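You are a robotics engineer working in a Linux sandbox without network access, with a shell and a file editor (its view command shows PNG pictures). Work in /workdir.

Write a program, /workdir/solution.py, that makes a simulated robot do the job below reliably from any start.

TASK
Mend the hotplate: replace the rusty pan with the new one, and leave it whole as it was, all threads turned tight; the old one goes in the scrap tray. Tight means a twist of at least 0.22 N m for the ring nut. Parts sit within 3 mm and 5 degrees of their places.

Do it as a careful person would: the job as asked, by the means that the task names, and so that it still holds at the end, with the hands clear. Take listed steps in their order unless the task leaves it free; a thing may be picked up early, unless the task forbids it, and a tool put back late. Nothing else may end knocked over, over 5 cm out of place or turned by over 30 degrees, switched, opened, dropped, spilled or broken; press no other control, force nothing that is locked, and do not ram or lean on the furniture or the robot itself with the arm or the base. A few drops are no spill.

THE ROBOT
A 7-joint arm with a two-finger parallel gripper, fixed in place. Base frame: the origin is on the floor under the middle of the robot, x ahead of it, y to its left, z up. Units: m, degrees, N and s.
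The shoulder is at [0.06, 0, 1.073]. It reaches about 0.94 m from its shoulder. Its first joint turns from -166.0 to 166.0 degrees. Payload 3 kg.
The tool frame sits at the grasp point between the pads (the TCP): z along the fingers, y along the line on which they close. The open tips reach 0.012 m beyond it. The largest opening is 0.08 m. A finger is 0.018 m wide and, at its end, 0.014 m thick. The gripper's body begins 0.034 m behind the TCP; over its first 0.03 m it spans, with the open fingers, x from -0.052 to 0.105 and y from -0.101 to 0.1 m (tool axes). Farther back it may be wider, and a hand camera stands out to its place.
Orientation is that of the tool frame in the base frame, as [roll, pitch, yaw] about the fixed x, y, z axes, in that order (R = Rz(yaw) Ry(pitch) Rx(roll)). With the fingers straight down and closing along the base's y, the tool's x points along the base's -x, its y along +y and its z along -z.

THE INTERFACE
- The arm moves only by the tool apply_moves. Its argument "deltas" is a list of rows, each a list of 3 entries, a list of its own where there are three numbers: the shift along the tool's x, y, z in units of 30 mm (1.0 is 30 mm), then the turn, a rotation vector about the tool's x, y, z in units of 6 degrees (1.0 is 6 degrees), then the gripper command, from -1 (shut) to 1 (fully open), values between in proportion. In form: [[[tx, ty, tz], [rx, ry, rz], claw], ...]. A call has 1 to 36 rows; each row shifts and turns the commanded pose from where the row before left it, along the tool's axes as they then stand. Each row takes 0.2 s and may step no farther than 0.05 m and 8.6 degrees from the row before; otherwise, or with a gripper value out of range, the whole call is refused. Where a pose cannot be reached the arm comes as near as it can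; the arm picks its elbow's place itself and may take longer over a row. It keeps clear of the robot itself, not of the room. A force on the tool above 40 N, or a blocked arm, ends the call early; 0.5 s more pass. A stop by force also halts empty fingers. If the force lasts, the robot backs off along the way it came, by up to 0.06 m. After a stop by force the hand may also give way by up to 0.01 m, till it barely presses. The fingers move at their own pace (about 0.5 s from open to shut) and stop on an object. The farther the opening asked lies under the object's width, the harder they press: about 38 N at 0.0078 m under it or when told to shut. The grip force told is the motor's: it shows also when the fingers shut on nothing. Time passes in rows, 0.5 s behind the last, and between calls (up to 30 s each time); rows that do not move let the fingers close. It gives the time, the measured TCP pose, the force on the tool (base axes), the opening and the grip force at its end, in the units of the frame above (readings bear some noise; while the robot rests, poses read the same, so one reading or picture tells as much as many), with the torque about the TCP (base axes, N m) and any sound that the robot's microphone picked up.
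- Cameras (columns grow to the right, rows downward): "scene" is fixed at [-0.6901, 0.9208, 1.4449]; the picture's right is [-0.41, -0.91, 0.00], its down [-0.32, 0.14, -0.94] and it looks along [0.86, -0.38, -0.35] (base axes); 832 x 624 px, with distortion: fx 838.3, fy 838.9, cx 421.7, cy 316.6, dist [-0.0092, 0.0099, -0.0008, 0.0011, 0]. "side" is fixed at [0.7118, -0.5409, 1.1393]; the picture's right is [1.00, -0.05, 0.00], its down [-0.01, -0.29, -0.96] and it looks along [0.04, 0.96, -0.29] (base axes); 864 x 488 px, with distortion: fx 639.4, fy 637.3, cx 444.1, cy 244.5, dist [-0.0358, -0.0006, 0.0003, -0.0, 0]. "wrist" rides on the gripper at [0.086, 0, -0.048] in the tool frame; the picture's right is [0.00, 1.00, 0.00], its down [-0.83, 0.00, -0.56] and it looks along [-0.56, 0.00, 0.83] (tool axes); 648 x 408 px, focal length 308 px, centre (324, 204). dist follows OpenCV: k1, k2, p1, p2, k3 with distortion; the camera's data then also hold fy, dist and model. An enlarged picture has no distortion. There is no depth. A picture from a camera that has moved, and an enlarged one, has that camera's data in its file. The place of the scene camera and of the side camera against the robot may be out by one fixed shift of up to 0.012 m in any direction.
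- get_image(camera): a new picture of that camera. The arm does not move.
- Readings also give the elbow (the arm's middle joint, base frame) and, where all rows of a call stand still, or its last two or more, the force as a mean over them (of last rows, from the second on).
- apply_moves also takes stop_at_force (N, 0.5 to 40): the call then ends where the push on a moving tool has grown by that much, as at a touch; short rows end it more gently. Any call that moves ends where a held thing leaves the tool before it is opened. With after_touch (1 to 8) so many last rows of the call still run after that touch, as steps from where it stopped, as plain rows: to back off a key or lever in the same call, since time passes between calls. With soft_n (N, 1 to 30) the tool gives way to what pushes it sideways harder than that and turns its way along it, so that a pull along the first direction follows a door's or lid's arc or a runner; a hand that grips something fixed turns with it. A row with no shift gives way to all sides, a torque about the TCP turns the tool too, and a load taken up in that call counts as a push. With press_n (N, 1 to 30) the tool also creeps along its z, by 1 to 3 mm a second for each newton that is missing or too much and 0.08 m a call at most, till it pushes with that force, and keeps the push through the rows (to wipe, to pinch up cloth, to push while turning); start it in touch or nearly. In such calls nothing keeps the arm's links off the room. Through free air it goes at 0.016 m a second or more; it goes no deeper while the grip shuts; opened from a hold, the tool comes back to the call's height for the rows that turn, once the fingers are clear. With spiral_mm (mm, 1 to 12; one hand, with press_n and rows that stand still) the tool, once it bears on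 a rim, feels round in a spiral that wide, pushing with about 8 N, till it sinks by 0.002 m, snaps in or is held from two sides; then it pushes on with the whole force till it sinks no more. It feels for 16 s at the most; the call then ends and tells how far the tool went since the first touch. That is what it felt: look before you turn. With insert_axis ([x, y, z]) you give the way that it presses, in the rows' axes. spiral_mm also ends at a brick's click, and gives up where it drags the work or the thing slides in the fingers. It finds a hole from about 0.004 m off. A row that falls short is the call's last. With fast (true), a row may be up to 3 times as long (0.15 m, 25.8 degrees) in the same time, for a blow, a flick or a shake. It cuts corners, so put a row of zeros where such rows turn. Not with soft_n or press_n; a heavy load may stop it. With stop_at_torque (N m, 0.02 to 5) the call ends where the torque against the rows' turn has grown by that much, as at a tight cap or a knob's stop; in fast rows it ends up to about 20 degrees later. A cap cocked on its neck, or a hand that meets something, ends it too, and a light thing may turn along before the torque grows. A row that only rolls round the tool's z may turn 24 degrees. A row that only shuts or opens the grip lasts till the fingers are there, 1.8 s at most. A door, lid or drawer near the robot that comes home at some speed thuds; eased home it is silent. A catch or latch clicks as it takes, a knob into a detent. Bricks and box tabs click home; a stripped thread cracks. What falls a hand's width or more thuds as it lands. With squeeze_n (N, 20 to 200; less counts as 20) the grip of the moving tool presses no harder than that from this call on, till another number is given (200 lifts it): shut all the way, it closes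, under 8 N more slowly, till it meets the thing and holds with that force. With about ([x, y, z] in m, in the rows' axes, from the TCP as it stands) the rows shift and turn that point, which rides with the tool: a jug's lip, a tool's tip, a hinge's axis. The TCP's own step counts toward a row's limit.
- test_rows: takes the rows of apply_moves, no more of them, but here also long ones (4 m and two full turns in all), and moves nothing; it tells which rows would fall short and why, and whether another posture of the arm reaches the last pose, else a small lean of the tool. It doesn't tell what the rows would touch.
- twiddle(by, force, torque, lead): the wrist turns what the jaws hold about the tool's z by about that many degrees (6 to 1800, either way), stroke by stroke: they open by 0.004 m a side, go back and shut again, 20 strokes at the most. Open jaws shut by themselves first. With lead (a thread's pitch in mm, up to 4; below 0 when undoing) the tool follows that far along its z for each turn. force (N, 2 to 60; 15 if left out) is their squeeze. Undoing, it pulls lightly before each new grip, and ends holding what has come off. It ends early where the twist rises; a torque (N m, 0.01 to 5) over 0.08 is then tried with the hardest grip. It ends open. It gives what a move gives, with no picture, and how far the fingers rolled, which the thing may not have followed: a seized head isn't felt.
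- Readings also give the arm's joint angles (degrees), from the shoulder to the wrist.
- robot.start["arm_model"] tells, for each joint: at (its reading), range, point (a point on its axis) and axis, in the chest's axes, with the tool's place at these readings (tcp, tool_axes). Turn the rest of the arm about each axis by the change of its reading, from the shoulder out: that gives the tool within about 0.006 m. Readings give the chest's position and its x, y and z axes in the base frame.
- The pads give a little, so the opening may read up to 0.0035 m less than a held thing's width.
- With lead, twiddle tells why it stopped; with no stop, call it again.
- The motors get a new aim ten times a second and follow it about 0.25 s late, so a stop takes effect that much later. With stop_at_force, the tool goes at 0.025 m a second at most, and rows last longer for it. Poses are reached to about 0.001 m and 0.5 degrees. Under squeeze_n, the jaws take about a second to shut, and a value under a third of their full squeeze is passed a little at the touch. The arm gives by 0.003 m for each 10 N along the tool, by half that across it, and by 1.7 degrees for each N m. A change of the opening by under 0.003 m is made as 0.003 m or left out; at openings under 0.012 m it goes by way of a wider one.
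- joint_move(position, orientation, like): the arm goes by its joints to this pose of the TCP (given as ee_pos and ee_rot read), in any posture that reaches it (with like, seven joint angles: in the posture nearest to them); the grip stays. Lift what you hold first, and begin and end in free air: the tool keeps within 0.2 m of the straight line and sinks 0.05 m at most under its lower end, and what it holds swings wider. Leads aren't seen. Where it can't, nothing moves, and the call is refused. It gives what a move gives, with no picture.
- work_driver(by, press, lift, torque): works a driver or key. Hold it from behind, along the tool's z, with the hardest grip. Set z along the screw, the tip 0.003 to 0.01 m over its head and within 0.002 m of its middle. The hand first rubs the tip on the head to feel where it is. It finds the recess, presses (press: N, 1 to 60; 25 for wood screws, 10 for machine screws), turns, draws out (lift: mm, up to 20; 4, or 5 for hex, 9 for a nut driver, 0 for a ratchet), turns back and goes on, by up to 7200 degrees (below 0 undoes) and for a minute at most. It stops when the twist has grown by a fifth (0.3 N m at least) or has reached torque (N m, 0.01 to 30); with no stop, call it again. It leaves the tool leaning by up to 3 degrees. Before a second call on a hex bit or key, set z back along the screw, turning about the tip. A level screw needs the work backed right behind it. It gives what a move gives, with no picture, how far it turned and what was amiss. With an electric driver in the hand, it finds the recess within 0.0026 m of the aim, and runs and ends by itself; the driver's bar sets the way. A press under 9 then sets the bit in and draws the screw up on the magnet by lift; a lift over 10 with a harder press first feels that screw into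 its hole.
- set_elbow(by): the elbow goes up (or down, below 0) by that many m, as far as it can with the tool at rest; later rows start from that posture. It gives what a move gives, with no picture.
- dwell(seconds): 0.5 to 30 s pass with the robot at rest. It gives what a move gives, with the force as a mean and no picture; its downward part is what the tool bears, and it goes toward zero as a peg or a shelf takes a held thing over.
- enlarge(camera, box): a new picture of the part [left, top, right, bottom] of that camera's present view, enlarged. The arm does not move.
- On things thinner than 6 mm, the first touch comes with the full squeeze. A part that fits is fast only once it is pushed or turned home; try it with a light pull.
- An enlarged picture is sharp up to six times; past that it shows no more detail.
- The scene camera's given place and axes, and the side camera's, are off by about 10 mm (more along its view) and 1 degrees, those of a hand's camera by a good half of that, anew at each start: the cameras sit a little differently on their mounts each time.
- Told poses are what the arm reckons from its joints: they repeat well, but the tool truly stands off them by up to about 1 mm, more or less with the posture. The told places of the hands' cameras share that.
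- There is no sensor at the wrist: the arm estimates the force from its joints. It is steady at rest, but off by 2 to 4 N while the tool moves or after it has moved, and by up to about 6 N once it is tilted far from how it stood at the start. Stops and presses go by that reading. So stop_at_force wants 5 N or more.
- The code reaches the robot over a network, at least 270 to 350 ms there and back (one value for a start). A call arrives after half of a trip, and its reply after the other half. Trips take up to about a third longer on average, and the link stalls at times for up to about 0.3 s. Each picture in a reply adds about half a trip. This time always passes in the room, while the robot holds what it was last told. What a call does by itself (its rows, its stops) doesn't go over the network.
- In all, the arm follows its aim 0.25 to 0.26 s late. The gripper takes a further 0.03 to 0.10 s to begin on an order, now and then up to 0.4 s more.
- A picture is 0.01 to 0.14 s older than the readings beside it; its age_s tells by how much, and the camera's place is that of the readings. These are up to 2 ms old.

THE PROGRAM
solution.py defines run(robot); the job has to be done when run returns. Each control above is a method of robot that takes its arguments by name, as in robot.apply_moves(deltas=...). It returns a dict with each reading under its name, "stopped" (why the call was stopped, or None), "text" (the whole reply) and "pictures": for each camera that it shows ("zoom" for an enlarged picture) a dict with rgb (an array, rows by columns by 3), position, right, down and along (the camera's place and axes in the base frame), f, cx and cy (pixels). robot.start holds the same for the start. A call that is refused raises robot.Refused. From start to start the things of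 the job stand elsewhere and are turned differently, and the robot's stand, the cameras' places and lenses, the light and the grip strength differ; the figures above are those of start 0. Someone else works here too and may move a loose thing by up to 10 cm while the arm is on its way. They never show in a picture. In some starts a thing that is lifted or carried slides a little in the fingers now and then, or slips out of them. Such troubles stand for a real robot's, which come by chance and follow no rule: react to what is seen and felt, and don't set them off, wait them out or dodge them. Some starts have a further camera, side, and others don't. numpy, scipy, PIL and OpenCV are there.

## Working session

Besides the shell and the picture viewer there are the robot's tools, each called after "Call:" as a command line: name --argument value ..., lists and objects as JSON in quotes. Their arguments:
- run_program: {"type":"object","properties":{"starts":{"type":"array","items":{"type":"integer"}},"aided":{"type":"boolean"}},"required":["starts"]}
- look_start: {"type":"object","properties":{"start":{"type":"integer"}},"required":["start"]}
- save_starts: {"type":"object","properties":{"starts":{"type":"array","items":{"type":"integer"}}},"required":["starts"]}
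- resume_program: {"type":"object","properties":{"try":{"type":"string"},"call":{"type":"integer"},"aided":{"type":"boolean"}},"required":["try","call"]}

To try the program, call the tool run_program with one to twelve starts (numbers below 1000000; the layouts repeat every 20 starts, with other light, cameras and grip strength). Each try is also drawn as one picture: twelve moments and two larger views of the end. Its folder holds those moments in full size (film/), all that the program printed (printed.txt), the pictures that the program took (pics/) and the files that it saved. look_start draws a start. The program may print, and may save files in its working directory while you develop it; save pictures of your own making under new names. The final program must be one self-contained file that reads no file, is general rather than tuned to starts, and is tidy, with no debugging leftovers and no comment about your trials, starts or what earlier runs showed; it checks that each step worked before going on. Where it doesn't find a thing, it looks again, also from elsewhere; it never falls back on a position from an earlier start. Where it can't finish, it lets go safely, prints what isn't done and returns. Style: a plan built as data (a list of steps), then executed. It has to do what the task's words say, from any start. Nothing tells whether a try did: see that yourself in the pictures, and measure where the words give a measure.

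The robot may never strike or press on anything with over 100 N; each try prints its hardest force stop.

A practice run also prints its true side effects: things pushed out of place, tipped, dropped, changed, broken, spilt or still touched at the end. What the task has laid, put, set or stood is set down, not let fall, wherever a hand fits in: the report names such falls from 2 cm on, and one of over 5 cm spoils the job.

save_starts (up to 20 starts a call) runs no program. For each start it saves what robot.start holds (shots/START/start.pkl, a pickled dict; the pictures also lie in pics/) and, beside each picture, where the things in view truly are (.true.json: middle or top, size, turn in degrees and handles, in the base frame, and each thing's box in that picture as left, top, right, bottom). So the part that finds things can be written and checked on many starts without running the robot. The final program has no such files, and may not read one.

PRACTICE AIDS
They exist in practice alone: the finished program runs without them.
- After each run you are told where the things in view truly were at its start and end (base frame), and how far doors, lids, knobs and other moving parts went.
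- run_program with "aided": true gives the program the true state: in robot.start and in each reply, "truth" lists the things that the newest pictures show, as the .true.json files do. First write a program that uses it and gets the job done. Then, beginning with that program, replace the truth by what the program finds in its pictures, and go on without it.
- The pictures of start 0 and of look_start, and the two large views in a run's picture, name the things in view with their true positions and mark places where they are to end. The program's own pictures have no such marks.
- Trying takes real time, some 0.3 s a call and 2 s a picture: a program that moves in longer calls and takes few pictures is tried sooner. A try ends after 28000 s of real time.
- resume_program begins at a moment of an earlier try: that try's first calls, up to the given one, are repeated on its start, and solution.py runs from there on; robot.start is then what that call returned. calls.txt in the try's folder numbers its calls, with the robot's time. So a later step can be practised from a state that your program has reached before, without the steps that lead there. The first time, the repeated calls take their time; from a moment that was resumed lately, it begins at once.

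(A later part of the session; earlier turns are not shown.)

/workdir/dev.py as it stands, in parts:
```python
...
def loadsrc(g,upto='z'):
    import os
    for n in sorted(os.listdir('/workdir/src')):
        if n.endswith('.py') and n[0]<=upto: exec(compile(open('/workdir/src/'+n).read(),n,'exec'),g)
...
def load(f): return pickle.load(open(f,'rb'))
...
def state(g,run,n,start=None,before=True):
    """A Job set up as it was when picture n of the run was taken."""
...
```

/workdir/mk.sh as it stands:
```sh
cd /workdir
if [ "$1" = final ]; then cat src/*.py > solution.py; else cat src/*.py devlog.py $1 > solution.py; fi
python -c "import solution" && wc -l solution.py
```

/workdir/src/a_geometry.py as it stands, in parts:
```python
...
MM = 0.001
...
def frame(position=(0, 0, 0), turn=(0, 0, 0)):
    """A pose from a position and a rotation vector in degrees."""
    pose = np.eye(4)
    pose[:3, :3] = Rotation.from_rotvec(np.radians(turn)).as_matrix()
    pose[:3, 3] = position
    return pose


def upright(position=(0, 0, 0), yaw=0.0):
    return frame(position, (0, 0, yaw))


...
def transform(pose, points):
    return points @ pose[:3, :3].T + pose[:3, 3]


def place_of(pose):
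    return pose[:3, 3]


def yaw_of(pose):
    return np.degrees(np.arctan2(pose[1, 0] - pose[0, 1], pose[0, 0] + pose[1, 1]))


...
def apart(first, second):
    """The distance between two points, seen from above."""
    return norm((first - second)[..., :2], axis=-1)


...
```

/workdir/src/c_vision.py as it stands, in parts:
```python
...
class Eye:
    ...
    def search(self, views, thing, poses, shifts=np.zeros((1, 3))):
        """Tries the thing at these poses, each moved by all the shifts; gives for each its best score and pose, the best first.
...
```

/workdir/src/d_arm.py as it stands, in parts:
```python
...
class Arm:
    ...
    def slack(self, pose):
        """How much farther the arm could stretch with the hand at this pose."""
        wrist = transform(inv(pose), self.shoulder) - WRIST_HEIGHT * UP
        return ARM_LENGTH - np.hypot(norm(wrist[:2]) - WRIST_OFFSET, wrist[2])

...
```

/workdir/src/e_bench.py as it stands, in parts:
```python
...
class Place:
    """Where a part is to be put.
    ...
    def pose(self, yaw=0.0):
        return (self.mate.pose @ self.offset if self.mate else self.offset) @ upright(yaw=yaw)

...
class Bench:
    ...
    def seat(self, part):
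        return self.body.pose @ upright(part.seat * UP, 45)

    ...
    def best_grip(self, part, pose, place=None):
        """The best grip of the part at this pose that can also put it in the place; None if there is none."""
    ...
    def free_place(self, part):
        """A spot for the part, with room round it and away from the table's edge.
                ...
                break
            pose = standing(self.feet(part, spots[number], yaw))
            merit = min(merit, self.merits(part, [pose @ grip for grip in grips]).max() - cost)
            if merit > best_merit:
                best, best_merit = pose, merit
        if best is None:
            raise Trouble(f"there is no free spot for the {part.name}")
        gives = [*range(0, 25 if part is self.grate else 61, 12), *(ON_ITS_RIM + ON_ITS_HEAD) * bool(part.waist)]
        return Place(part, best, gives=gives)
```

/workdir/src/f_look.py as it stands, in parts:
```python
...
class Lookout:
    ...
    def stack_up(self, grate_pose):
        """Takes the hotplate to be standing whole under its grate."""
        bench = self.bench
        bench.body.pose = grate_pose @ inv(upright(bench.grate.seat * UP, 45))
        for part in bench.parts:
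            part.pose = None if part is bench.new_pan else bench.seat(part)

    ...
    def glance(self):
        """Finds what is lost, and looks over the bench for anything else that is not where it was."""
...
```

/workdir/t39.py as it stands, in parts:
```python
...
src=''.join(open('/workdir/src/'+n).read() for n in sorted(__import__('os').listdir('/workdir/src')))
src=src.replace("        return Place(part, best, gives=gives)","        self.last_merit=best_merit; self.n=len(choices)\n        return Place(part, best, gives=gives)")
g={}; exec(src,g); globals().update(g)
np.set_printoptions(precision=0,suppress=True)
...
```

```bash
cd /workdir; python odd.py 070; for s in 365 385 405; do echo; grep -n -A7 "set_aside pot grate" runs/070_start$s/log.txt | cut -c1-170; done; grep -B12 -A12 "does not go down" runs/069_start366/log.txt | cut -c1-190;  grep -B12 -A12 "does not go down" runs/069_start362/log.txt | cut -c1-190
```

```text
== 070_start365
== 070_start385
 163.4 slanted 0.94 at [429.6 696. 775.4] tilt 5.5 ERR [ 0.6 -0. 0.4]
 872.4 slanted 0.94 at [429.1 695.8 775.4] tilt 5.2 ERR [ 0.1 -0.2 0.4]
== 070_start390
 793.2 stop[335] apply_moves stopped in row 15: the held thing left the tool; the [-0.9 0.8 -0.1] gap 0.0
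 793.2 TROUBLE in line_up the arm was stopped on its way
 794.5 v54 LOSE flame crown
 814.0 v57 examine flame crown True flat 0.94 at [369.6 600.8 757. ] tilt 0.0 ERR [ 0.6 -0.2 -0. ] cpu 1
 936.1 stop[411] apply_moves stopped in row 10: the held thing left the tool; the [-0.6 -0.6 1.2] gap 0.0
 936.1 TROUBLE in line_up the arm was stopped on its way
 937.5 v67 LOSE pot grate
 956.4 v70 examine pot grate True flat 0.93 at [875.5 16. 768.8] tilt 0.0 ERR [-0.5 -0. -0.2] cpu 1
== 070_start405

6: 129.7 STEP[54] set_aside pot grate
7- 136.7   v18 follow hotplate score 0.92 shown 0.49 at [656.7 342.6 778.3] tilt 0.0 ERR [  0.7   0.6 -14.7]
8- 136.7   v18 follow pot grate score 0.94 shown 0.90 at [656.7 342.6 843.6] tilt 0.0 ERR [-0.3 -0.4 -0.4]
9- 141.8   gripped at tilt 0 roll -34 off [-0.1 -0.  -0.4]
10- 145.3   taken gap 7.8 force 45.6
11- 160.7   v19 held pot grate None score 0.95 shown 0.77 at [897.8 -28.7 803.5] tilt 0.2 ERR [-0.2  0.3 -0.5] changed [ 0.1  0.1 -0.4] 0.2
12- 160.7   lined up tilt 0 roll 2 droop 0.0
13- 166.4   let go, off [-0.7  0.2  0.1]

5: 123.6 STEP[53] set_aside pot grate
6- 130.9   v18 follow hotplate score 0.81 shown 0.47 at [656.6 343.3 779. ] tilt 0.0 ERR [  0.6   1.3 -14. ]
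7- 130.9   v18 follow pot grate score 0.89 shown 0.90 at [656.8 343.1 844.3] tilt 0.0 ERR [-0.2  0.1  0.3]
8- 135.9   gripped at tilt 0 roll -34 off [-0.7 -0.4 -0. ]
9- 139.4   taken gap 7.8 force 40.8
10- 152.2   v19 held pot grate None score 0.93 shown 0.76 at [428.  695.4 810.7] tilt 4.7 ERR [0.  0.4 0.7] changed [ 0.8  0.1 -0.1] 0.7
11- 152.2   lined up tilt 6 roll 29 droop 0.0
12- 158.0   let go, off [0.7 0.7 0.5]

6: 130.0 STEP[54] set_aside pot grate
7- 137.5   v18 follow hotplate score 0.88 shown 0.47 at [657.6 342.8 779.5] tilt 0.0 ERR [  1.6   0.8 -13.5]
8- 137.5   v18 follow pot grate score 0.93 shown 0.95 at [657.5 342.6 844.9] tilt 0.0 ERR [ 0.5 -0.4  0.9]
9- 142.8   gripped at tilt 0 roll -35 off [0.2 0.4 0.4]
10- 146.6   taken gap 7.9 force 30.9
11- 161.2   v19 held pot grate None score 0.93 shown 0.70 at [896.6 -31.8 805.5] tilt 0.5 ERR [0.6 0.2 0.5] changed [-0.1  0.1 -0.6] 0.4
12- 161.2   lined up tilt 0 roll 2 droop 0.3
13- 167.9   let go, off [ 0.4 -0.2 -0.2]
 775.6   stop[331] twiddle the twist at the wrist rose to the torque asked for [ 0.5  0.5 -0.6] gap 0.0575
 775.6   twiddle 15.0 the twist at the wrist rose to the torque asked for [-0.22, 0.08, 0.32] [0.5937, 0.3362, 0.827]
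 781.1   v53 follow hotplate score 0.88 shown 0.78 at [592.1 336.3 778.3] tilt 0.0 ERR [  0.1   1.3 -14.7]
 781.1   v53 follow ring nut score 0.91 shown 0.76 at [592.1 336.1 820.8] tilt 0.0 ERR [-0.9  0.1 -0.2]
 787.9   v54 glance tray 0.96/1.00 hotplate 0.89/0.97 grate 0.94/1.00 cap 0.97/1.00 crown 0.93/1.00 nut 0.91/0.81 pan 0.89/1.00 pan 0.92/0.88
 787.9 STEP[340] fit flame crown
 795.3   v55 follow flame crown score 0.86 shown 1.00 at [697.9 125.  757. ] tilt 0.0 ERR [-0.1  0.   0. ]
 800.1   gripped at tilt 0 roll 79 off [ 0.2 -0.1  0.5]
 804.1   taken gap 53.6 force 37.3
 813.7   v56 held flame crown None score 0.92 shown 0.84 at [592.4 336.  884.8] tilt 0.7 ERR [-0.6  0.  -0.2] changed [-0.2  0.1  0. ] 0.7
 813.7   v56 follow hotplate score 0.86 shown 0.64 at [592.2 336.2 778.5] tilt 0.0 ERR [  0.2   1.2 -14.5]
 813.7   lined up tilt 1 roll 0 droop 0.0
 821.1 TROUBLE in put the flame crown does not go down into its place
 822.4 STEP[358] fit flame crown
 824.7   v57 held flame crown None score 0.89 shown 0.81 at [592.4 335.9 885.2] tilt 0.4 ERR [-0.6 -0.1  0.2] changed [ 0.3  0.  -0.1] 0.4
 824.7   v57 follow hotplate score 0.87 shown 0.68 at [592.1 335.9 778.5] tilt 0.0 ERR [  0.1   0.9 -14.5]
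 824.7   lined up tilt 0 roll 0 droop 0.0
 831.0   let go, off [-0.5  0.6 -0.1]
 836.7   v58 follow hotplate score 0.88 shown 0.85 at [592.1 336.2 778.5] tilt 0.0 ERR [  0.1   1.2 -14.5]
 836.7   v58 follow flame crown score 0.91 shown 0.91 at [591.8 336.2 839. ] tilt 0.0 ERR [-0.2  0.2  0. ]
 843.8   v59 glance tray 0.97/1.00 hotplate 0.90/0.95 grate 0.94/1.00 cap 0.98/1.00 crown 0.86/0.92 nut 0.00/0.14 pan 0.89/1.00 pan 0.96/0.83
 843.8 STEP[373] fit burner cap
 852.6   v60 follow burner cap score 0.97 shown 1.00 at [711.3 202.3 754.6] tilt 0.0 ERR [ 0.3  0.3 -0.4]
 857.4   gripped at tilt 0 roll 118 off [-0.5 -0.6 -0.4]
 861.5   taken gap 54.6 force 37.6
 584.6   v44 follow hotplate score 0.83 shown 0.76 at [568.2 303.  778.6] tilt 0.0 ERR [  1.2   1.  -14.4]
 584.6      slanted 0.75 at [568.  303.4 819.2] tilt 0.2 ERR [-0.   0.4  0.2]
 584.6   v44 follow new pan score 0.74 shown 0.91 at [567.9 303.4 819.3] tilt 0.0 ERR [-0.1  0.4  0.3]
 592.2   elbow -122 -> -60 [ 41.9 -32.6 -16.6 131.3  -9.   80.6 -17.6] moved [ 0.3  0.4 -0.1]
 593.5   v45 glance tray 0.96/1.00 hotplate 0.89/0.98 grate 0.93/1.00 cap 0.97/1.00 crown 0.90/1.00 nut 0.90/1.00 pan 0.88/1.00 pan 0.84/0.94
 593.5 STEP[279] fit ring nut
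 602.6   v46 follow ring nut score 0.95 shown 1.00 at [780.7  61.9 754.9] tilt 0.0 ERR [-0.3 -0.1 -0.1]
 607.4   gripped at tilt 0 roll -5 off [-0.2  0.3  0.1]
 611.3   taken gap 36.4 force 38.6
 622.4   v47 held ring nut None score 0.89 shown 0.84 at [569.4 304.1 883.3] tilt 0.4 ERR [ 0.4  0.1 -0.7] changed [ 1.1  0.  -0.6] 0.5
 622.4   v47 follow hotplate score 0.84 shown 0.76 at [567.7 302.8 778.8] tilt 0.0 ERR [  0.7   0.8 -14.2]
 622.4   lined up tilt 0 roll 1 droop 0.0
 631.0 TROUBLE in put the ring nut does not go down into its place
 632.4 STEP[298] fit ring nut
 634.7   v48 held ring nut None score 0.90 shown 0.84 at [568.3 303.3 883.4] tilt 0.1 ERR [ 1.3  0.3 -0.6] changed [ 0.2 -0.  -0.1] 0.1
 634.7   v48 follow hotplate score 0.84 shown 0.76 at [567.8 303.2 778.9] tilt 0.0 ERR [  0.8   1.2 -14.1]
 634.7   lined up tilt 1 roll 1 droop 0.0
 641.6   let go, off [0.7 0.1 1.8]
 647.0   v49 follow hotplate score 0.81 shown 0.82 at [567.7 303.  778.8] tilt 0.0 ERR [  0.7   1.  -14.2]
 647.0      slanted 0.80 at [567.8 302.9 825.1] tilt 0.2 ERR [-0.2 -0.1  0.1]
 647.0   v49 follow ring nut score 0.79 shown 0.79 at [567.5 302.7 825.7] tilt 0.0 ERR [-0.5 -0.3  0.7]
 654.3   v50 glance tray 0.96/1.00 hotplate 0.89/0.97 grate 0.94/1.00 cap 0.97/1.00 crown 0.89/1.00 nut 0.86/0.80 pan 0.88/1.00 pan 0.80/0.89
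 654.3 STEP[313] tighten ring nut
 660.9   v51 follow hotplate score 0.81 shown 0.81 at [567.9 303.  778.9] tilt 0.0 ERR [  0.9   1.  -14.1]
 660.9      slanted 0.77 at [568.  302.9 825.3] tilt 0.6 ERR [ 0.  -0.1  0.3]
```

View /workdir/runs/070_start365/film.png

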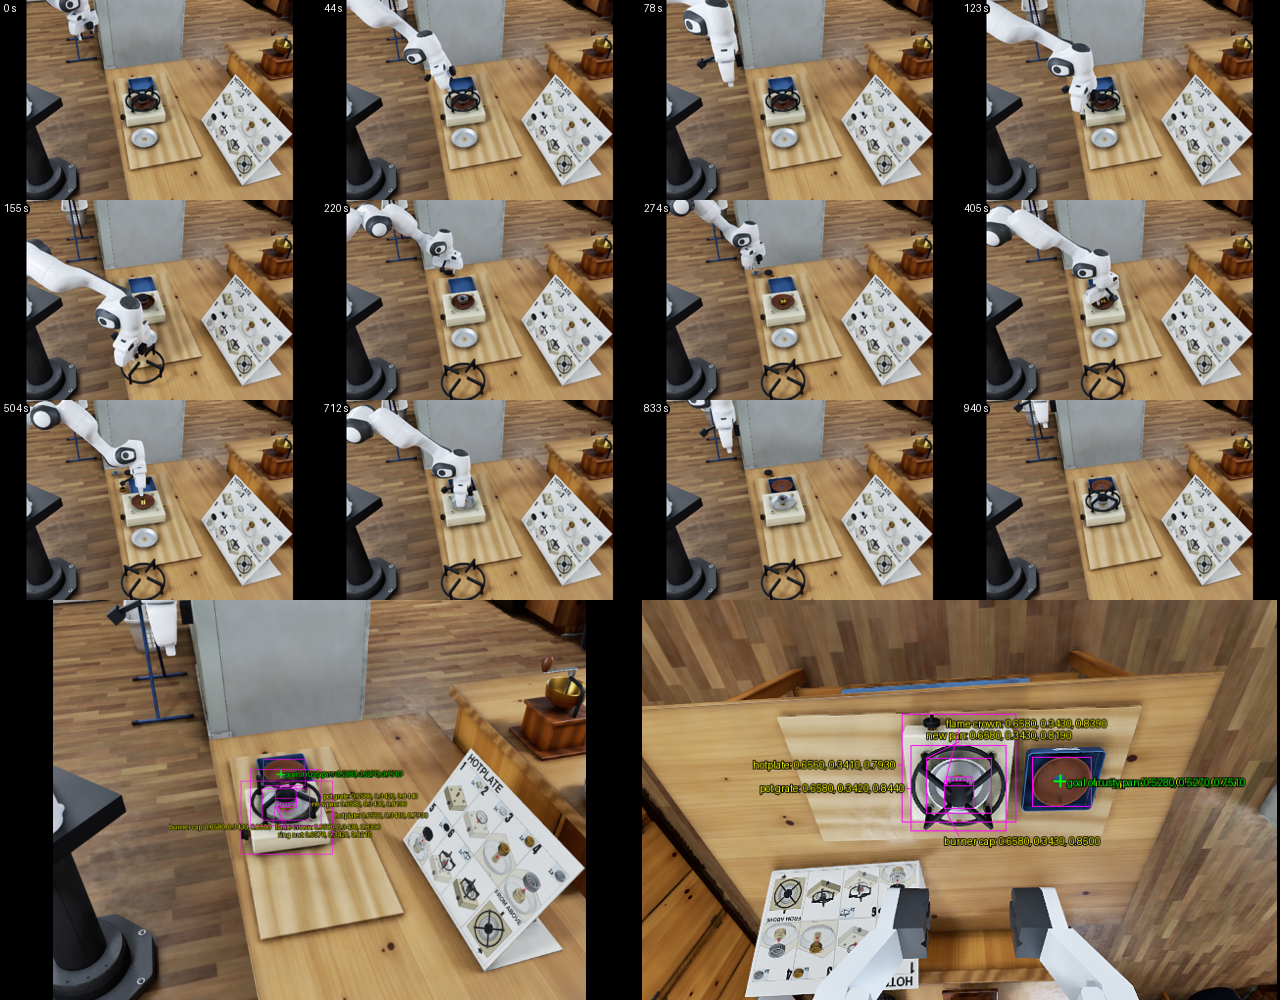

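```bash
cd /workdir; cat dev.py; cat t38.py; cat ed.py
```

```text
import pickle,glob,sys,time
import numpy as np, cv2
from scipy.spatial.transform import Rotation
def source(names):
    return ''.join(open('/workdir/src/'+n).read() for n in names)
def loadsrc(g,upto='z'):
    import os
    for n in sorted(os.listdir('/workdir/src')):
        if n.endswith('.py') and n[0]<=upto: exec(compile(open('/workdir/src/'+n).read(),n,'exec'),g)
def rdir(i): return '/workdir/runs/%s_start%d'%('010' if i<10 else '011',i)
def load(f): return pickle.load(open(f,'rb'))
FLIP=np.diag([-1.,1,-1,1])
def handof(d):
    T=np.eye(4); T[:3,:3]=Rotation.from_euler('xyz',d['ee_rot'],degrees=True).as_matrix(); T[:3,3]=d['ee_pos']; return T@FLIP
def camof(d):
    T=np.eye(4); T[:3,:3]=np.array([d['right'],d['down'],d['along']]).T; T[:3,3]=d['position']
    u,_,v=np.linalg.svd(T[:3,:3]); T[:3,:3]=u@v; return T
NOM=np.eye(4); NOM[:3,:3]=Rotation.from_euler('xyz',[-34.25,0,90],degrees=True).as_matrix(); NOM[:3,3]=[0.086,0,-0.0475]; NOM=FLIP@NOM
def truth(i):
    T={}
    for f in glob.glob(rdir(i)+'/*.pkl'):
        for t in load(f)['truth'] or []:
            if 'centre' in t: T[t['name']]=t
    return T
def draw(g,eye,view,which=None,scale=2,reach=2):
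    im=cv2.resize(np.uint8(view.image[:,:,::-1].clip(0,255)),None,fx=scale,fy=scale,interpolation=cv2.INTER_CUBIC)
    sc=eye.scene(view)
    for t in which or sc:
        if t not in sc: continue
        for loc,px,n,s in eye.matches(view,t,reach):
            p0=view.project(g['transform'](sc[t],loc)); o=np.linalg.norm(px-p0,axis=1)
            for p,oo,ss in zip(p0,o,s):
                col=(0,255,0) if oo<0.4*reach and ss>0.15 else (0,255,255) if oo<0.7*reach and ss>0.15 else (0,0,255)
                cv2.circle(im,tuple(np.int32(((p+0.5)*scale-0.5)*16)),18,col,-1,cv2.LINE_AA,4)
    return im
def montage(ims,cols,out,w=None):
    h0,w0=ims[0].shape[:2]
    ims=[cv2.resize(i,(w or w0,int(h0*(w or w0)/w0)),interpolation=cv2.INTER_AREA) for i in ims]
    while len(ims)%cols: ims.append(np.zeros_like(ims[0]))
    cv2.imwrite(out,np.vstack([np.hstack(ims[i:i+cols]) for i in range(0,len(ims),cols)]))
class FakeRobot:
    def __init__(s,i): s.start=load('/workdir/shots/%d/start.pkl'%i)
def true_pose(g,t):
    return g['upright']((t['centre'][0],t['centre'][1],t['foot_top_z'][0]),t['yaw'])
def state(g,run,n,start=None,before=True):
    """A Job set up as it was when picture n of the run was taken."""
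    d=load('%s/v%03d.pkl'%(run,n)); d['rgb']=cv2.imread('%s/v%03d.png'%(run,n))[:,:,::-1]
    J=g['Job'](FakeRobot(int(run.split('start')[1])%20)); b=J.bench
    for t in [*b.things,b.table,b.backdrop]: t.pose=d['poses'][t.name]
    b.table.half=d['table']; J.eye.mount=d['mount']; names={t.name:t for t in b.things}
    J.held=names.get(d['held']); J.hold=d['hold']; J.lost={names[k]:v for k,v in d['lost'].items()}
    J.view=g['View'](d,d['hand'],d['gap'],[(J.held,J.hold)]*bool(J.held),d.get('gains',1.0)); J.gains=d.get('gains',np.ones(3)); J.arm.hand=J.arm.aim=d['hand']; J.arm.gap=d['gap']
    return J,d,names
def crop(g,J,thing,size=70,scale=4,which=None,view=None,bare=False):
    v=view or J.view; im=draw(g,J.eye,v,which or [thing],scale) if not bare else cv2.resize(np.uint8(v.image[:,:,::-1].clip(0,255)),None,fx=scale,fy=scale,interpolation=cv2.INTER_CUBIC)
    c=v.project(g['transform'](J.eye.scene(v)[thing],thing.height/2*g['UP']))*scale
    return cv2.getRectSubPix(im,(2*size*scale,2*size*scale),tuple(map(float,c)))
from dev import *
g={}; loadsrc(g); globals().update(g)
run='/workdir/runs/'+sys.argv[1]; last=int(sys.argv[2])
J0,d0,_=state(g,run,last); b0=J0.bench
ims=[]
for n in map(int,sys.argv[3:]):
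    J,d,names=state(g,run,n) if load('%s/v%03d.pkl'%(run,n))['poses']['hotplate'] is not None else (None,None,None)
    v=J.view; im=np.uint8(v.image[:,:,::-1].clip(0,255)).copy(); cam=inv(v.hand@d0['mount'])
    for t,z,col in ((b0.table,b0.table.height,(0,0,255)),(b0.board,b0.board.height,(0,255,0)),(b0.backdrop,0,(255,0,0))):
        c=np.array([(-1,-1),(1,-1),(1,1),(-1,1),(-1,-1)])*t.half
        for p,q in zip(c,c[1:]):
            P=transform(cam@t.pose,np.column_stack([np.linspace(p,q,120),np.full(120,z)]))
            for px in v.project(P[v.shows(P)]): cv2.circle(im,tuple(np.int32(px)),1,col,-1)
    ims.append(im)
montage(ims,2,'/tmp/a.png')
def sub(p,old,new):
    s=open(p).read(); assert s.count(old)==1,(p,old,s.count(old)); open(p,'w').write(s.replace(old,new))
def between(p,a,b,new):
    s=open(p).read(); i=s.index(a); j=s.index(b,i) if b else len(s); open(p,'w').write(s[:i]+new+s[j:])
A,S,T,V,D,B,L,G=['/workdir/src/'+n+'.py' for n in 'a_geometry b_shapes b_things c_vision d_arm e_bench f_look g_job'.split()]
```

```bash
cd /workdir; export OMP_NUM_THREADS=1 OPENBLAS_NUM_THREADS=1; cat > t40.py <<'EOF'
from dev import *
import re
src=''.join(open('/workdir/src/'+n).read() for n in sorted(__import__('os').listdir('/workdir/src')))
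g={}; exec(src,g); globals().update(g)
np.set_printoptions(precision=0,suppress=True)
runs={}
for r in sorted(glob.glob('/workdir/runs/0[4567]*_start*')):
    try: log=open(r+'/log.txt').read()
    except: continue
    m=re.search(r'v(\d+) glance.*\n.*STEP\[\d+\] set_aside pot grate',log)
    if m and 'survey' in log: runs[int(r.split('start')[1])%20]=(r,int(m[1]))
pickle.dump(runs,open('layouts.pkl','wb'))
for k,(run,n) in sorted(runs.items()):
    J,d,names=state(g,run,n); b=J.bench; F=inv(b.board.pose)
    rel=lambda p:'%5.0f %4.0f'%tuple(transform(F,p)[:2]/MM)
    t=transform(F,place_of(b.table.pose))[:2]
    print('%2d'%k,'shoulder',rel(J.arm.shoulder),'| body',rel(b.body.middle),'%3.0f'%yaw_of(F@b.body.pose),'| tray',rel(b.tray.middle),'| pan',rel(b.new_pan.middle),'| table l %.0f r %.0f front %.0f'%((t[0]-b.table.half[0])/MM,(t[0]+b.table.half[0])/MM,(t[1]-b.table.half[1])/MM),'dist %.2f'%apart(b.body.middle,J.arm.shoulder),'z',J.arm.shoulder[2].round(3))
EOF
python t40.py
```

```text
 0 shoulder  -180 -712 | body    -8  -49  -1 | tray  -219   -6 | pan   204  -41 | table l -601 r 591 front -203 dist 0.68 z 1.073
 1 shoulder   -92 -539 | body     5   34   0 | tray  -219   -6 | pan   193  -56 | table l -574 r 614 front -189 dist 0.58 z 1.073
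 2 shoulder  -142 -598 | body    -5  -21   3 | tray  -220  -11 | pan   210  -39 | table l -580 r 610 front -199 dist 0.59 z 1.073
 3 shoulder   -66 -614 | body    -0  -45  -7 | tray  -219   -6 | pan   196   -1 | table l -534 r 656 front -218 dist 0.57 z 1.073
 4 shoulder  -181 -597 | body    -8   50   1 | tray  -219   -7 | pan   205   91 | table l -494 r 688 front -202 dist 0.67 z 1.073
 5 shoulder  -157 -708 | body     3  -37  -1 | tray  -220   -5 | pan   201  -69 | table l -505 r 689 front -205 dist 0.69 z 1.073
 6 shoulder  -136 -643 | body   -10  -27   3 | tray  -220   -6 | pan   209   90 | table l -578 r 614 front -193 dist 0.63 z 1.073
 7 shoulder  -166 -598 | body    14   -9  -1 | tray  -220   -6 | pan   196   -1 | table l -602 r 588 front -201 dist 0.62 z 1.073
 8 shoulder  -146 -611 | body    -5  -48  -3 | tray  -222   -6 | pan   203   64 | table l -604 r 598 front -197 dist 0.58 z 1.073
 9 shoulder   -68 -762 | body     7  -42   5 | tray  -218   -5 | pan   197   -0 | table l -591 r 599 front -205 dist 0.72 z 1.073
10 shoulder  -145 -703 | body     1  -38   5 | tray  -221   -4 | pan   195   -1 | table l -508 r 680 front -210 dist 0.68 z 1.073
11 shoulder   -30 -656 | body    -6  -38  -1 | tray  -219   -8 | pan   210  -49 | table l -541 r 647 front -202 dist 0.62 z 1.073
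12 shoulder  -174 -755 | body    -4   29   5 | tray  -219   -7 | pan   204  -23 | table l -583 r 607 front -211 dist 0.80 z 1.073
13 shoulder  -141 -642 | body   -17   55   0 | tray  -218   -5 | pan   207  -49 | table l -597 r 593 front -195 dist 0.71 z 1.073
14 shoulder  -186 -707 | body    -8   42  -5 | tray  -219   -9 | pan   196   31 | table l -589 r 599 front -201 dist 0.77 z 1.073
15 shoulder   -84 -603 | body     9   58  -0 | tray  -219   -7 | pan   196   -0 | table l -554 r 640 front -208 dist 0.67 z 1.073
16 shoulder  -203 -599 | body   -17   57   3 | tray  -223   -5 | pan   204   12 | table l -588 r 606 front -195 dist 0.68 z 1.073
17 shoulder  -192 -687 | body     2   36  -1 | tray  -219   -7 | pan   209  -47 | table l -546 r 642 front -196 dist 0.75 z 1.073
18 shoulder   -97 -659 | body     5   49   3 | tray  -221   -6 | pan   194   -1 | table l -559 r 637 front -201 dist 0.72 z 1.073
19 shoulder     3 -611 | body    -8  -47   2 | tray  -218   -4 | pan   183  -50 | table l -470 r 688 front -214 dist 0.56 z 1.073
```

```bash
cd /workdir; export OMP_NUM_THREADS=1 OPENBLAS_NUM_THREADS=1; cat > t41.py <<'EOF'
from dev import *
src=''.join(open('/workdir/src/'+n).read() for n in sorted(__import__('os').listdir('/workdir/src')))
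src=src.replace("        return Place(part, best, gives=gives)","        self.last_merit=best_merit\n        return Place(part, best, gives=gives)")
g={}; exec(src,g); globals().update(g)
np.set_printoptions(precision=0,suppress=True)
run,n=load('layouts.pkl')[5]
bad=0
for seed in range(int(sys.argv[1]),int(sys.argv[2])):
    r=np.random.default_rng(seed); U=r.uniform
    J,d,names=state(g,run,n); b=J.bench
    while True:
        sh=MM*np.array([U(-210,10),U(-770,-530),0]); body=MM*np.array([U(-18,18),U(-50,60),12])
        if apart(sh,body)<0.81: break
    B=upright((*J.arm.shoulder[:2],0.735),-45)@frame(-sh)
    b.board.pose=B; b.body.pose=B@upright(body,U(-7,7)); J.stack_up(b.seat(b.grate))
    b.tray.pose=B@upright(MM*np.array([-220,-6,12])); pan=MM*np.array([U(192,210),U(-70,95),12]); b.new_pan.pose=B@upright(pan)
    left,front=-U(465,605)*MM,-U(189,220)*MM; right=left+1.19
    b.table.half=np.array([right-left,0.165-front])/2; b.table.pose=B@frame(((left+right)/2,(0.165+front)/2,-b.table.height))
    b.backdrop.pose=B@frame((0,0.165+0.2+0.025,0))
    out='%3d sh %s body %s pan %s left %.0f front %.0f'%(seed,sh[:2]/MM,body[:2]/MM,pan[:2]/MM,left/MM,front/MM); odd=False
    try:
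        for part in (b.grate,b.cap,b.crown,b.nut):
            p=b.free_place(part); m=b.last_merit
            if b.best_grip(part,part.pose,p) is None: out+=' NOGRIP '+part.name; odd=True
            part.pose=p.pose(); out+=' | %.0f %s'%(m/MM,transform(inv(B),place_of(part.pose))[:2]/MM); odd|=m<-5*MM
        for part,place in ((b.old_pan,b.scrap_place),(b.new_pan,b.seat_place),(b.nut,b.seat_place),(b.crown,b.seat_place),(b.cap,b.seat_place),(b.grate,b.seat_place)):
            p=place(part)
            if b.best_grip(part,part.pose,p) is None: out+=' NOGRIP2 '+part.name; odd=True
            part.pose=p.pose()
    except Trouble as e: out+=' '+str(e); odd=True
    if odd: print(out,flush=True)
EOF
(timeout 500 python t41.py 0 100 > /tmp/o1.txt &  timeout 500 python t41.py 100 200 > /tmp/o2.txt; wait); cat /tmp/o1.txt /tmp/o2.txt
```

```text
  2 sh [-152. -698.] body [ 11. -40.] pan [205. -39.] left -473 front -198 | -9 [ 442. -111.] | 13 [-418.  -51.] | 13 [-418. -141.] | 18 [ 277. -116.]
  3 sh [-191. -713.] body [11. 14.] pan [200.   9.] left -487 front -212 | -23 [-407.   27.] | 19 [ 183. -108.] | 13 [-427. -138.] | 16 [-157. -123.]
 25 sh [-175. -770.] body [-10. -10.] pan [195.  93.] left -575 front -193 | 8 [-455.  -29.] | 18 [ 160. -104.] | 15 [ 240. -104.] | 16 [-220. -119.] NOGRIP2 new pan
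 29 sh [-199. -648.] body [  1. -21.] pan [192.  -5.] left -518 front -190 | -7 [-438.  -22.] | 17 [ 237. -107.] | 10 [ 167. -117.] | 16 [287. -57.]
 30 sh [-158. -667.] body [-15.  15.] pan [208. -16.] left -480 front -201 | -11 [ 475. -118.] | 16 [ 260. -113.] | 15 [-415.  -18.] | 20 [ 155. -118.]
 44 sh [-183. -708.] body [-3. 57.] pan [207. -43.] left -512 front -210 | -12 [-437.  -38.] | 19 [-102. -108.] | 15 [ 303. -108.] | 18 [ 128. -118.]
 65 sh [-200. -646.] body [ -5. -25.] pan [203. -24.] left -471 front -193 | -19 [ 449. -119.] | 15 [ 279. -104.] | 13 [-416.  -24.] | 16 [-221. -119.]
 67 sh [-119. -740.] body [  1. -17.] pan [200. -19.] left -515 front -192 | -14 [-435.  -33.] | 14 [ 265. -108.] | 6 [-215. -118.] | 15 [ 185. -123.]
 83 sh [-140. -759.] body [  5. -16.] pan [196.  77.] left -522 front -201 | -10 [-442.  -33.] | 15 [ 278. -108.] | 8 [-162. -123.] | 16 [-247. -123.]
113 sh [-194. -734.] body [-13.  17.] pan [210.  12.] left -489 front -190 | -23 [-404.   32.] | 18 [ 156. -108.] | 13 [-429. -133.] | 16 [ 226. -103.]
136 sh [-182. -753.] body [-14.  -9.] pan [201.  86.] left -495 front -194 | -22 [-405.   35.] | 16 [ 235. -105.] | 14 [-430. -130.] | 17 [-230. -120.]
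152 sh [-162. -707.] body [-16.   9.] pan [206.  81.] left -517 front -199 | -9 [-437.  -32.] | 18 [ 243. -107.] | 15 [238. -27.] | 18 [ 153. -122.]
162 sh [-194. -714.] body [ 5. 40.] pan [203. -30.] left -495 front -208 | -19 [ 360. -101.] | 17 [-415.  -51.] | 16 [-420. -131.] | 19 [-110. -116.]
164 sh [-194. -685.] body [ -5. -32.] pan [209.  18.] left -469 front -192 | -31 [-394.   86.] | 20 [ 171. -104.] | 13 [-414. -129.] | 18 [241. -94.]
182 sh [-173. -694.] body [ -1. -17.] pan [197.  24.] left -500 front -210 | -11 [ 440. -122.] | 20 [ 185. -102.] | 18 [-415.  -37.] | 18 [-405. -122.]
184 sh [-206. -630.] body [14. 29.] pan [196.  -5.] left -520 front -196 | -5 [-440.   29.] | 19 [ 240. -111.] | 13 [-430. -136.] | 19 [-140. -121.]
```

```bash
cd /workdir; export OMP_NUM_THREADS=1 OPENBLAS_NUM_THREADS=1; sed -e "s/    try:\$/    print('dist',apart(b.new_pan.middle,J.arm.shoulder),'bare',b.best_grip(b.new_pan,b.new_pan.pose) is not None, max(J.arm.slack(b.new_pan.pose@gr) for gr,_ in b.new_pan.grips))\n    try:/" t41.py > t42.py; python t42.py 25 26; python - <<'EOF'
from dev import *
g={}; loadsrc(g); globals().update(g)
for k,(run,n) in sorted(load('layouts.pkl').items()):
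    J,d,names=state(g,run,n); b=J.bench
    print(k,'%.3f %.3f'%(apart(b.new_pan.middle,J.arm.shoulder),max(J.arm.slack(b.new_pan.pose@gr) for gr,_ in b.new_pan.grips)),end=' | ')
EOF
```

```text
dist 0.9394019467322267 bare False 0.00042748581207052716
 25 sh [-175. -770.] body [-10. -10.] pan [195.  93.] left -575 front -193 | 8 [-455.  -29.] | 18 [ 160. -104.] | 15 [ 240. -104.] | 16 [-220. -119.] NOGRIP2 new pan
0 0.773 0.161 | 1 0.561 0.357 | 2 0.660 0.267 | 3 0.666 0.262 | 4 0.789 0.146 | 5 0.732 0.200 | 6 0.810 0.126 | 7 0.698 0.232 | 8 0.760 0.173 | 9 0.807 0.128 | 10 0.780 0.155 | 11 0.653 0.273 | 12 0.823 0.113 | 13 0.688 0.241 | 14 0.831 0.105 | 15 0.665 0.263 | 16 0.735 0.197 | 17 0.755 0.179 | 18 0.720 0.212 | 19 0.589 0.332 | 
```

```bash
cd /workdir; ./mk.sh final; python -m pyflakes solution.py 2>&1 | head; python - <<'EOF'
import re,ast,collections
s=open('solution.py').read(); t=ast.parse(s)
names=collections.Counter(re.findall(r'[A-Za-z_][A-Za-z_0-9]*',s))
defs=set()
for n in ast.walk(t):
    if isinstance(n,(ast.FunctionDef,ast.ClassDef)): defs.add(n.name)
    if isinstance(n,ast.Name) and isinstance(n.ctx,ast.Store): defs.add(n.id)
    if isinstance(n,ast.Attribute) and isinstance(n.ctx,ast.Store): defs.add(n.attr)
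    if isinstance(n,ast.arg): defs.add(n.arg)
print([d for d in defs if names[d]<2])
L=[len(l) for l in s.splitlines()]
print(max(L),[sum(x>k for x in L) for k in (100,110,120,130,140)])
EOF
awk 'length>130{print FILENAME":"FNR": "$0}' src/*.py
```

```text
1583 solution.py
python3.13: No module named pyflakes
[]
148 [240, 151, 74, 30, 3]
src/b_shapes.py:89:         + [Sweep([(0, -9), (0, 8), (9, 34)], stretch=(8.8, 2.5), at=(0, side * (half + 11.9), 0), sides=4) for side in (-1, 1)], 0.5,
src/b_things.py:81:     def __init__(self, name, diameter, height, shape, colour, seat, entry, grips, width, opening, waist=None, reversible=False, **build):
src/b_things.py:105:     return [(overturned(height * MM / 2) @ upright(16.5 * MM * UP, yaw) @ frame(turn=(0, lean, 0)), LEAN_WORTH * (abs(lean) / 2 - 360))
src/c_vision.py:74:         profile = np.mean([cv2.remap(self.image, at, None, cv2.INTER_LINEAR, borderMode=cv2.BORDER_REPLICATE) for at in lines], axis=0)
src/c_vision.py:178:         outlines = [self.outline(view, thing, inv(self.camera(view)) @ pose, Screen(self.scene(view, thing)), 1000) for view in views]
src/c_vision.py:211:         """Moves the things in spreads, and the mount, till their outlines, and the fingers' if asked, lie on the edges in the views.
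src/c_vision.py:233:                     pull = np.column_stack([normals, -np.sum(normals * points[:, :2], axis=1) / points[:, 2]]) * view.focal / points[:, 2:]
src/d_arm.py:29:         self.hand, self.gap, self.joints, self.elbow = tool @ FLIP, reading["finger_gap"], reading["joint angles"], reading["elbow"]
src/d_arm.py:69:         """Goes from the first of these poses through the others, or till the tool meets a force of guard; tells if nothing stopped it."""
src/d_arm.py:81:         """Goes straight to the goal. A free hand starts from where it is measured to be, which makes up for its lag; a bound one from its aim."""
src/d_arm.py:107:         """Frees joints that are at their ends: raises the arm, then brings it into a plain posture, both by small steps of the joints."""
src/e_bench.py:60:     """The things of the job, and the choice of grips and free spots among them. bumps are poses that the hand could not get to."""
src/e_bench.py:74:         self.crown = Part("flame crown", 54, 20, CROWN_SHAPE, DULL_STEEL, 82, 11, round_grips(12, 3) + overturned_grips(20), 52, 67, 12.5)
src/e_bench.py:109:             thing.outside(part.middle) > part.half[0] - 4 * MM for thing in self.things[1:] if thing is not part and thing.pose is not None)
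src/e_bench.py:231:         rooms = [thing.outside(spots) - part.half[0] for thing in (*self.obstacles(part), self.backdrop) if thing not in (table, board)]
src/e_bench.py:232:         rooms += [np.maximum(apart(spots, point) - part.half[0], 2 * (point[2] - spots[:, 2] - part.height)) for point in self.reserved(part)]
src/f_look.py:133:         poses = [upright(place_of(camera) - ray * drop / ray[2]) for drop in 0.3 * 1.05 ** np.arange(16) for ray in rays if ray[2] < -0.5]
src/f_look.py:137:         grates = eye.search([view], bench.grate, [ring @ upright(yaw=yaw) for ring in rings[:12] for yaw in range(0, 90, 5)], nearby(4, 2))
src/f_look.py:214:         inner, outer = (view.cells(transform(inv(camera) @ pose, rim + side * 5 * MM * outward) + (shifts @ camera[:3, :3])[:, None])
src/f_look.py:228:             inner, outer = (transform(inv(self.eye.camera(view)) @ outward, points + side * 5 * MM * heading(0)) for side in (-1, 1))
src/f_look.py:284:                    and eye.search([view], thing, [thing.pose], nearby(6, 1.5))[0][0] < GONE * eye.legible(view, thing, thing.pose)]
src/f_look.py:309:         drops = [(turn, (thing.lowest(turn) - thing.lowest(np.eye(4))) * UP + transform(turn, thing.height / 2 * UP) * (1, 1, 0)) for turn in turns]
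src/f_look.py:316:         cells = transform(bench.table.pose, lattice(around(bench.table.half[0], 60 * MM), around(bench.table.half[1] + 0.06, 60 * MM), [0]))
src/f_look.py:318:         aslant = level if thing.period else self.resting(thing, attitudes(thing, (30, 60, 90)), cells[apart(cells, near) < 0.14], 30 * MM)
src/f_look.py:324:                     if score > LIKELY and all(apart(middle, other) > 20 * MM for other in tried) and not bench.crowded_out(thing, pose):
src/f_look.py:340:         pair = max(itertools.combinations(range(len(hands)), 2), key=lambda two: shown[two[0]] + shown[two[1]] - (two[1] - two[0] < 2))
src/f_look.py:353:         poses = [view.hand @ turned(self.hold, turn, place_of(WALL_PINCH)) for turn in lattice(around(4 * is_pan, 4), around(24, 4), [0])]
src/g_job.py:79:         """Holds the part over the place and looks at both; gives the hand's pose at the landing, and the part's droop under it."""
src/g_job.py:98:         if all(arm.move(arm.drawn_in(raised(landing, place.entry + droop + over), -MM), guard=BUMP_N) for over in (HOVER / 2, 4 * MM)):
src/g_job.py:149:         """Runs the nut down its thread, and proves it with short twists: as hard a one as the fingers can give without slipping."""
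```

```bash
cd /workdir; awk 'length>120 && length<=130{sub(/^src\//,"",FILENAME); print substr(FILENAME,1,3)":"FNR": "$0}' src/*.py
```

```text
b_s:66: PAN_SHAPE = Shape([Sweep([(11.8, 0), (49.9, 0), (63, 18), (59.3, 18), (48.4, 3), (11.8, 3)], (2, 3, 4, 5), True, sides=48)])
b_s:67: NUT_SHAPE = Shape([Sweep([(11.4, 0), (18.4, 0), (19.1, 1), (19.1, 15), (18.4, 16.3), (11.4, 16.3)], (1, 4, 5), True)], 1.5)
b_t:78:     and opening the one that takes it in. A part with a waist has much the same outline when it is turned over at that height.
b_t:83:         self.seat, self.entry, self.grips, self.width, self.opening = MM * seat, MM * entry, grips, MM * width, MM * opening
b_t:104:     """Grips across a round part of this height that lies upside down; the farther the hand leans, the farther it can turn it."""
b_t:111:     return [(upright(yaw=yaw) @ frame(MM * np.array([58.6, 0, 14.5]), (0, lean, 0)) @ upright(yaw=side) @ inv(WALL_PINCH),
c_v:135:         return points[seen], view.across(points, shape.tangents[numbers] @ pose[:3, :3].T)[seen], seen.sum() / max(len(seen), 1)
c_v:147:         """Tries the thing at these poses, each moved by all the shifts; gives for each its best score and pose, the best first.
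c_v:179:         return sum(np.sum(view.edges_at(points, normals) - CHANCE_EDGE) for view, (points, normals, _) in zip(views, outlines))
c_v:185:         same, twin = (self.best_fit(views, thing, [one], (3, 3, 5, 1, 1, 0))[1] for one in (pose, pose @ overturned(thing.waist)))
c_v:217:         scales = np.array([*spreads.values(), mount_spread] + [VIEW_SPREAD if len(views) > 1 else FIXED] * len(views), float)
c_v:237:                         slopes[:, slot] = twist(transform(offsets[slot], local), pull @ (pose @ inv(offsets[slot]))[:3, :3])
c_v:238:                         slopes[:, len(things) + 1 + number] = -twist(transform(self.mount, points), pull @ self.mount[:3, :3].T)
c_v:240:                     weights = (np.minimum(strengths / CLEAR_EDGE, 1) / (1 + (errors / (0.4 * reach)) ** 2) / EDGE_NOISE) ** 2
c_v:254:         """Points of the thing's outline, in its own frame, with the edges found near them; nothing if it is out of sight."""
d_a:115:                     self.note(self.robot.joint_move(position=list(place_of(tool)), orientation=list(angles), like=list(joints)))
e_b:8:     *([radius * heading(yaw) + z * UP for yaw in range(0, 360, 45)] for radius, z in ((55, 100), (55, 150), (75, 200)))])
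e_b:71:                          **{Thing("socket", (21, 21, 71), 10.5): frame(88 * MM * heading(yaw + 45)) for yaw in QUARTERS}}
e_b:73:         self.cap = Part("burner cap", 56, 16, CAP_SHAPE, DARK, 95, 7, round_grips(11, 7) + overturned_grips(16), 54.5, 70, 10.7)
e_b:123:         return Place(part, raised(self.tray.pose, self.tray.wall), self.tray, self.tray.height - self.tray.wall, (0, 12, 20, 28))
e_b:141:                    for other in self.obstacles(thing) if other is not self.grate and other.half[0] > 0.8 * thing.half[0])
e_b:148:         return [thing for thing in (self.table, *self.things, *self.fixtures) if thing is not without and thing.pose is not None]
e_b:153:         rises = [np.where(thing.outside(points) < 15 * MM, thing.top - points[..., 2], -np.inf) for thing in self.obstacles()]
e_b:166:             merits[reached] = np.where(room > -LEAST, np.minimum(room, AMPLE) + 10 * np.minimum(room - LEAST, 0) + ease, -np.inf)
e_b:189:             merit = merits[number] + (self.best_landing(self.hold_of(part, grip), place)[0] if place else AMPLE + 4 * MM)
e_b:207:         return [point for pose, grip in zip(poses, grips) if grip is not None for point in transform(pose @ grip, HAND_POINTS)]
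e_b:216:         """How far the feet keep from the edges, and what it costs to stand on them; only the grate can stand astride an edge."""
e_b:239:             choices += [(room[number] - cost[number], cost[number], number, yaw) for number in np.flatnonzero(room > LEAST)]
f_l:27:     """Takes the camera about and keeps the bench's poses up to date. A held part has no pose, but a hold in the hand."""
f_l:70:         """The hand's pose that brings the target into the middle of the picture; with no roll, the camera is toward the robot."""
f_l:186:         return np.mean(view.colour_map(DARK)[view.cells(spots)] * view.shows(spots) * ~Screen(self.eye.scene(view)).hides(spots))
f_l:196:             scores = np.array([np.mean([self.paler_within(view, pose, shifts) for view in views], axis=0) for pose in poses])
f_l:210:         """How clearly the wood is paler inside the board's outline than outside, were it at the pose moved by each shift."""
f_l:222:         """The distance and the skew of the table's edge along the x axis of outward: there the wood ends, or else the view."""
f_l:223:         distances, skews, along = half[0] + np.arange(16, 330, 2) * MM, around(6, 0.5), np.linspace(-half[1], half[1], 40)
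f_l:225:         points = np.column_stack([lines[:, 0] - lines[:, 2] * np.tan(np.radians(lines[:, 1])), lines[:, 2], 0 * lines[:, 2]])
f_l:230:             step += view.shows(outer) * wood * np.clip((bright[view.cells(inner)] - bright[view.cells(outer)]) / 0.4, 0, 1)
f_l:258:         """The best score and pose for the thing lying flat on what is under it, within so many mm and degrees of this pose."""
f_l:320:             view = self.overview(np.array([*near[:2], bench.board.top]) + aside * bench.board.pose[:3, 0], distance, turn)
f_l:322:                 for score, pose in self.eye.search([view], thing, poses, nearby(30, 5 * distance) @ bench.table.pose[:3, :3].T):
f_l:356:         score, pose = self.eye.best_fit([view], part, poses, (2, 2, 2, 3, 2, 3) if is_pan else (2, 0.5, 2, 1, 2, 1), view.hand)
g_j:95:         """Lowers the held part till it touches; lets go of it if it has come all the way down, and looks how it lies."""
g_j:171:         return bench.parked(part) or all(self.tight(other) if other is bench.nut else self.fitted(other) for other in under)
g_j:185:         """Sets down whatever is still held, on a free spot or else on what is right under it, and lifts the hand clear."""
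```

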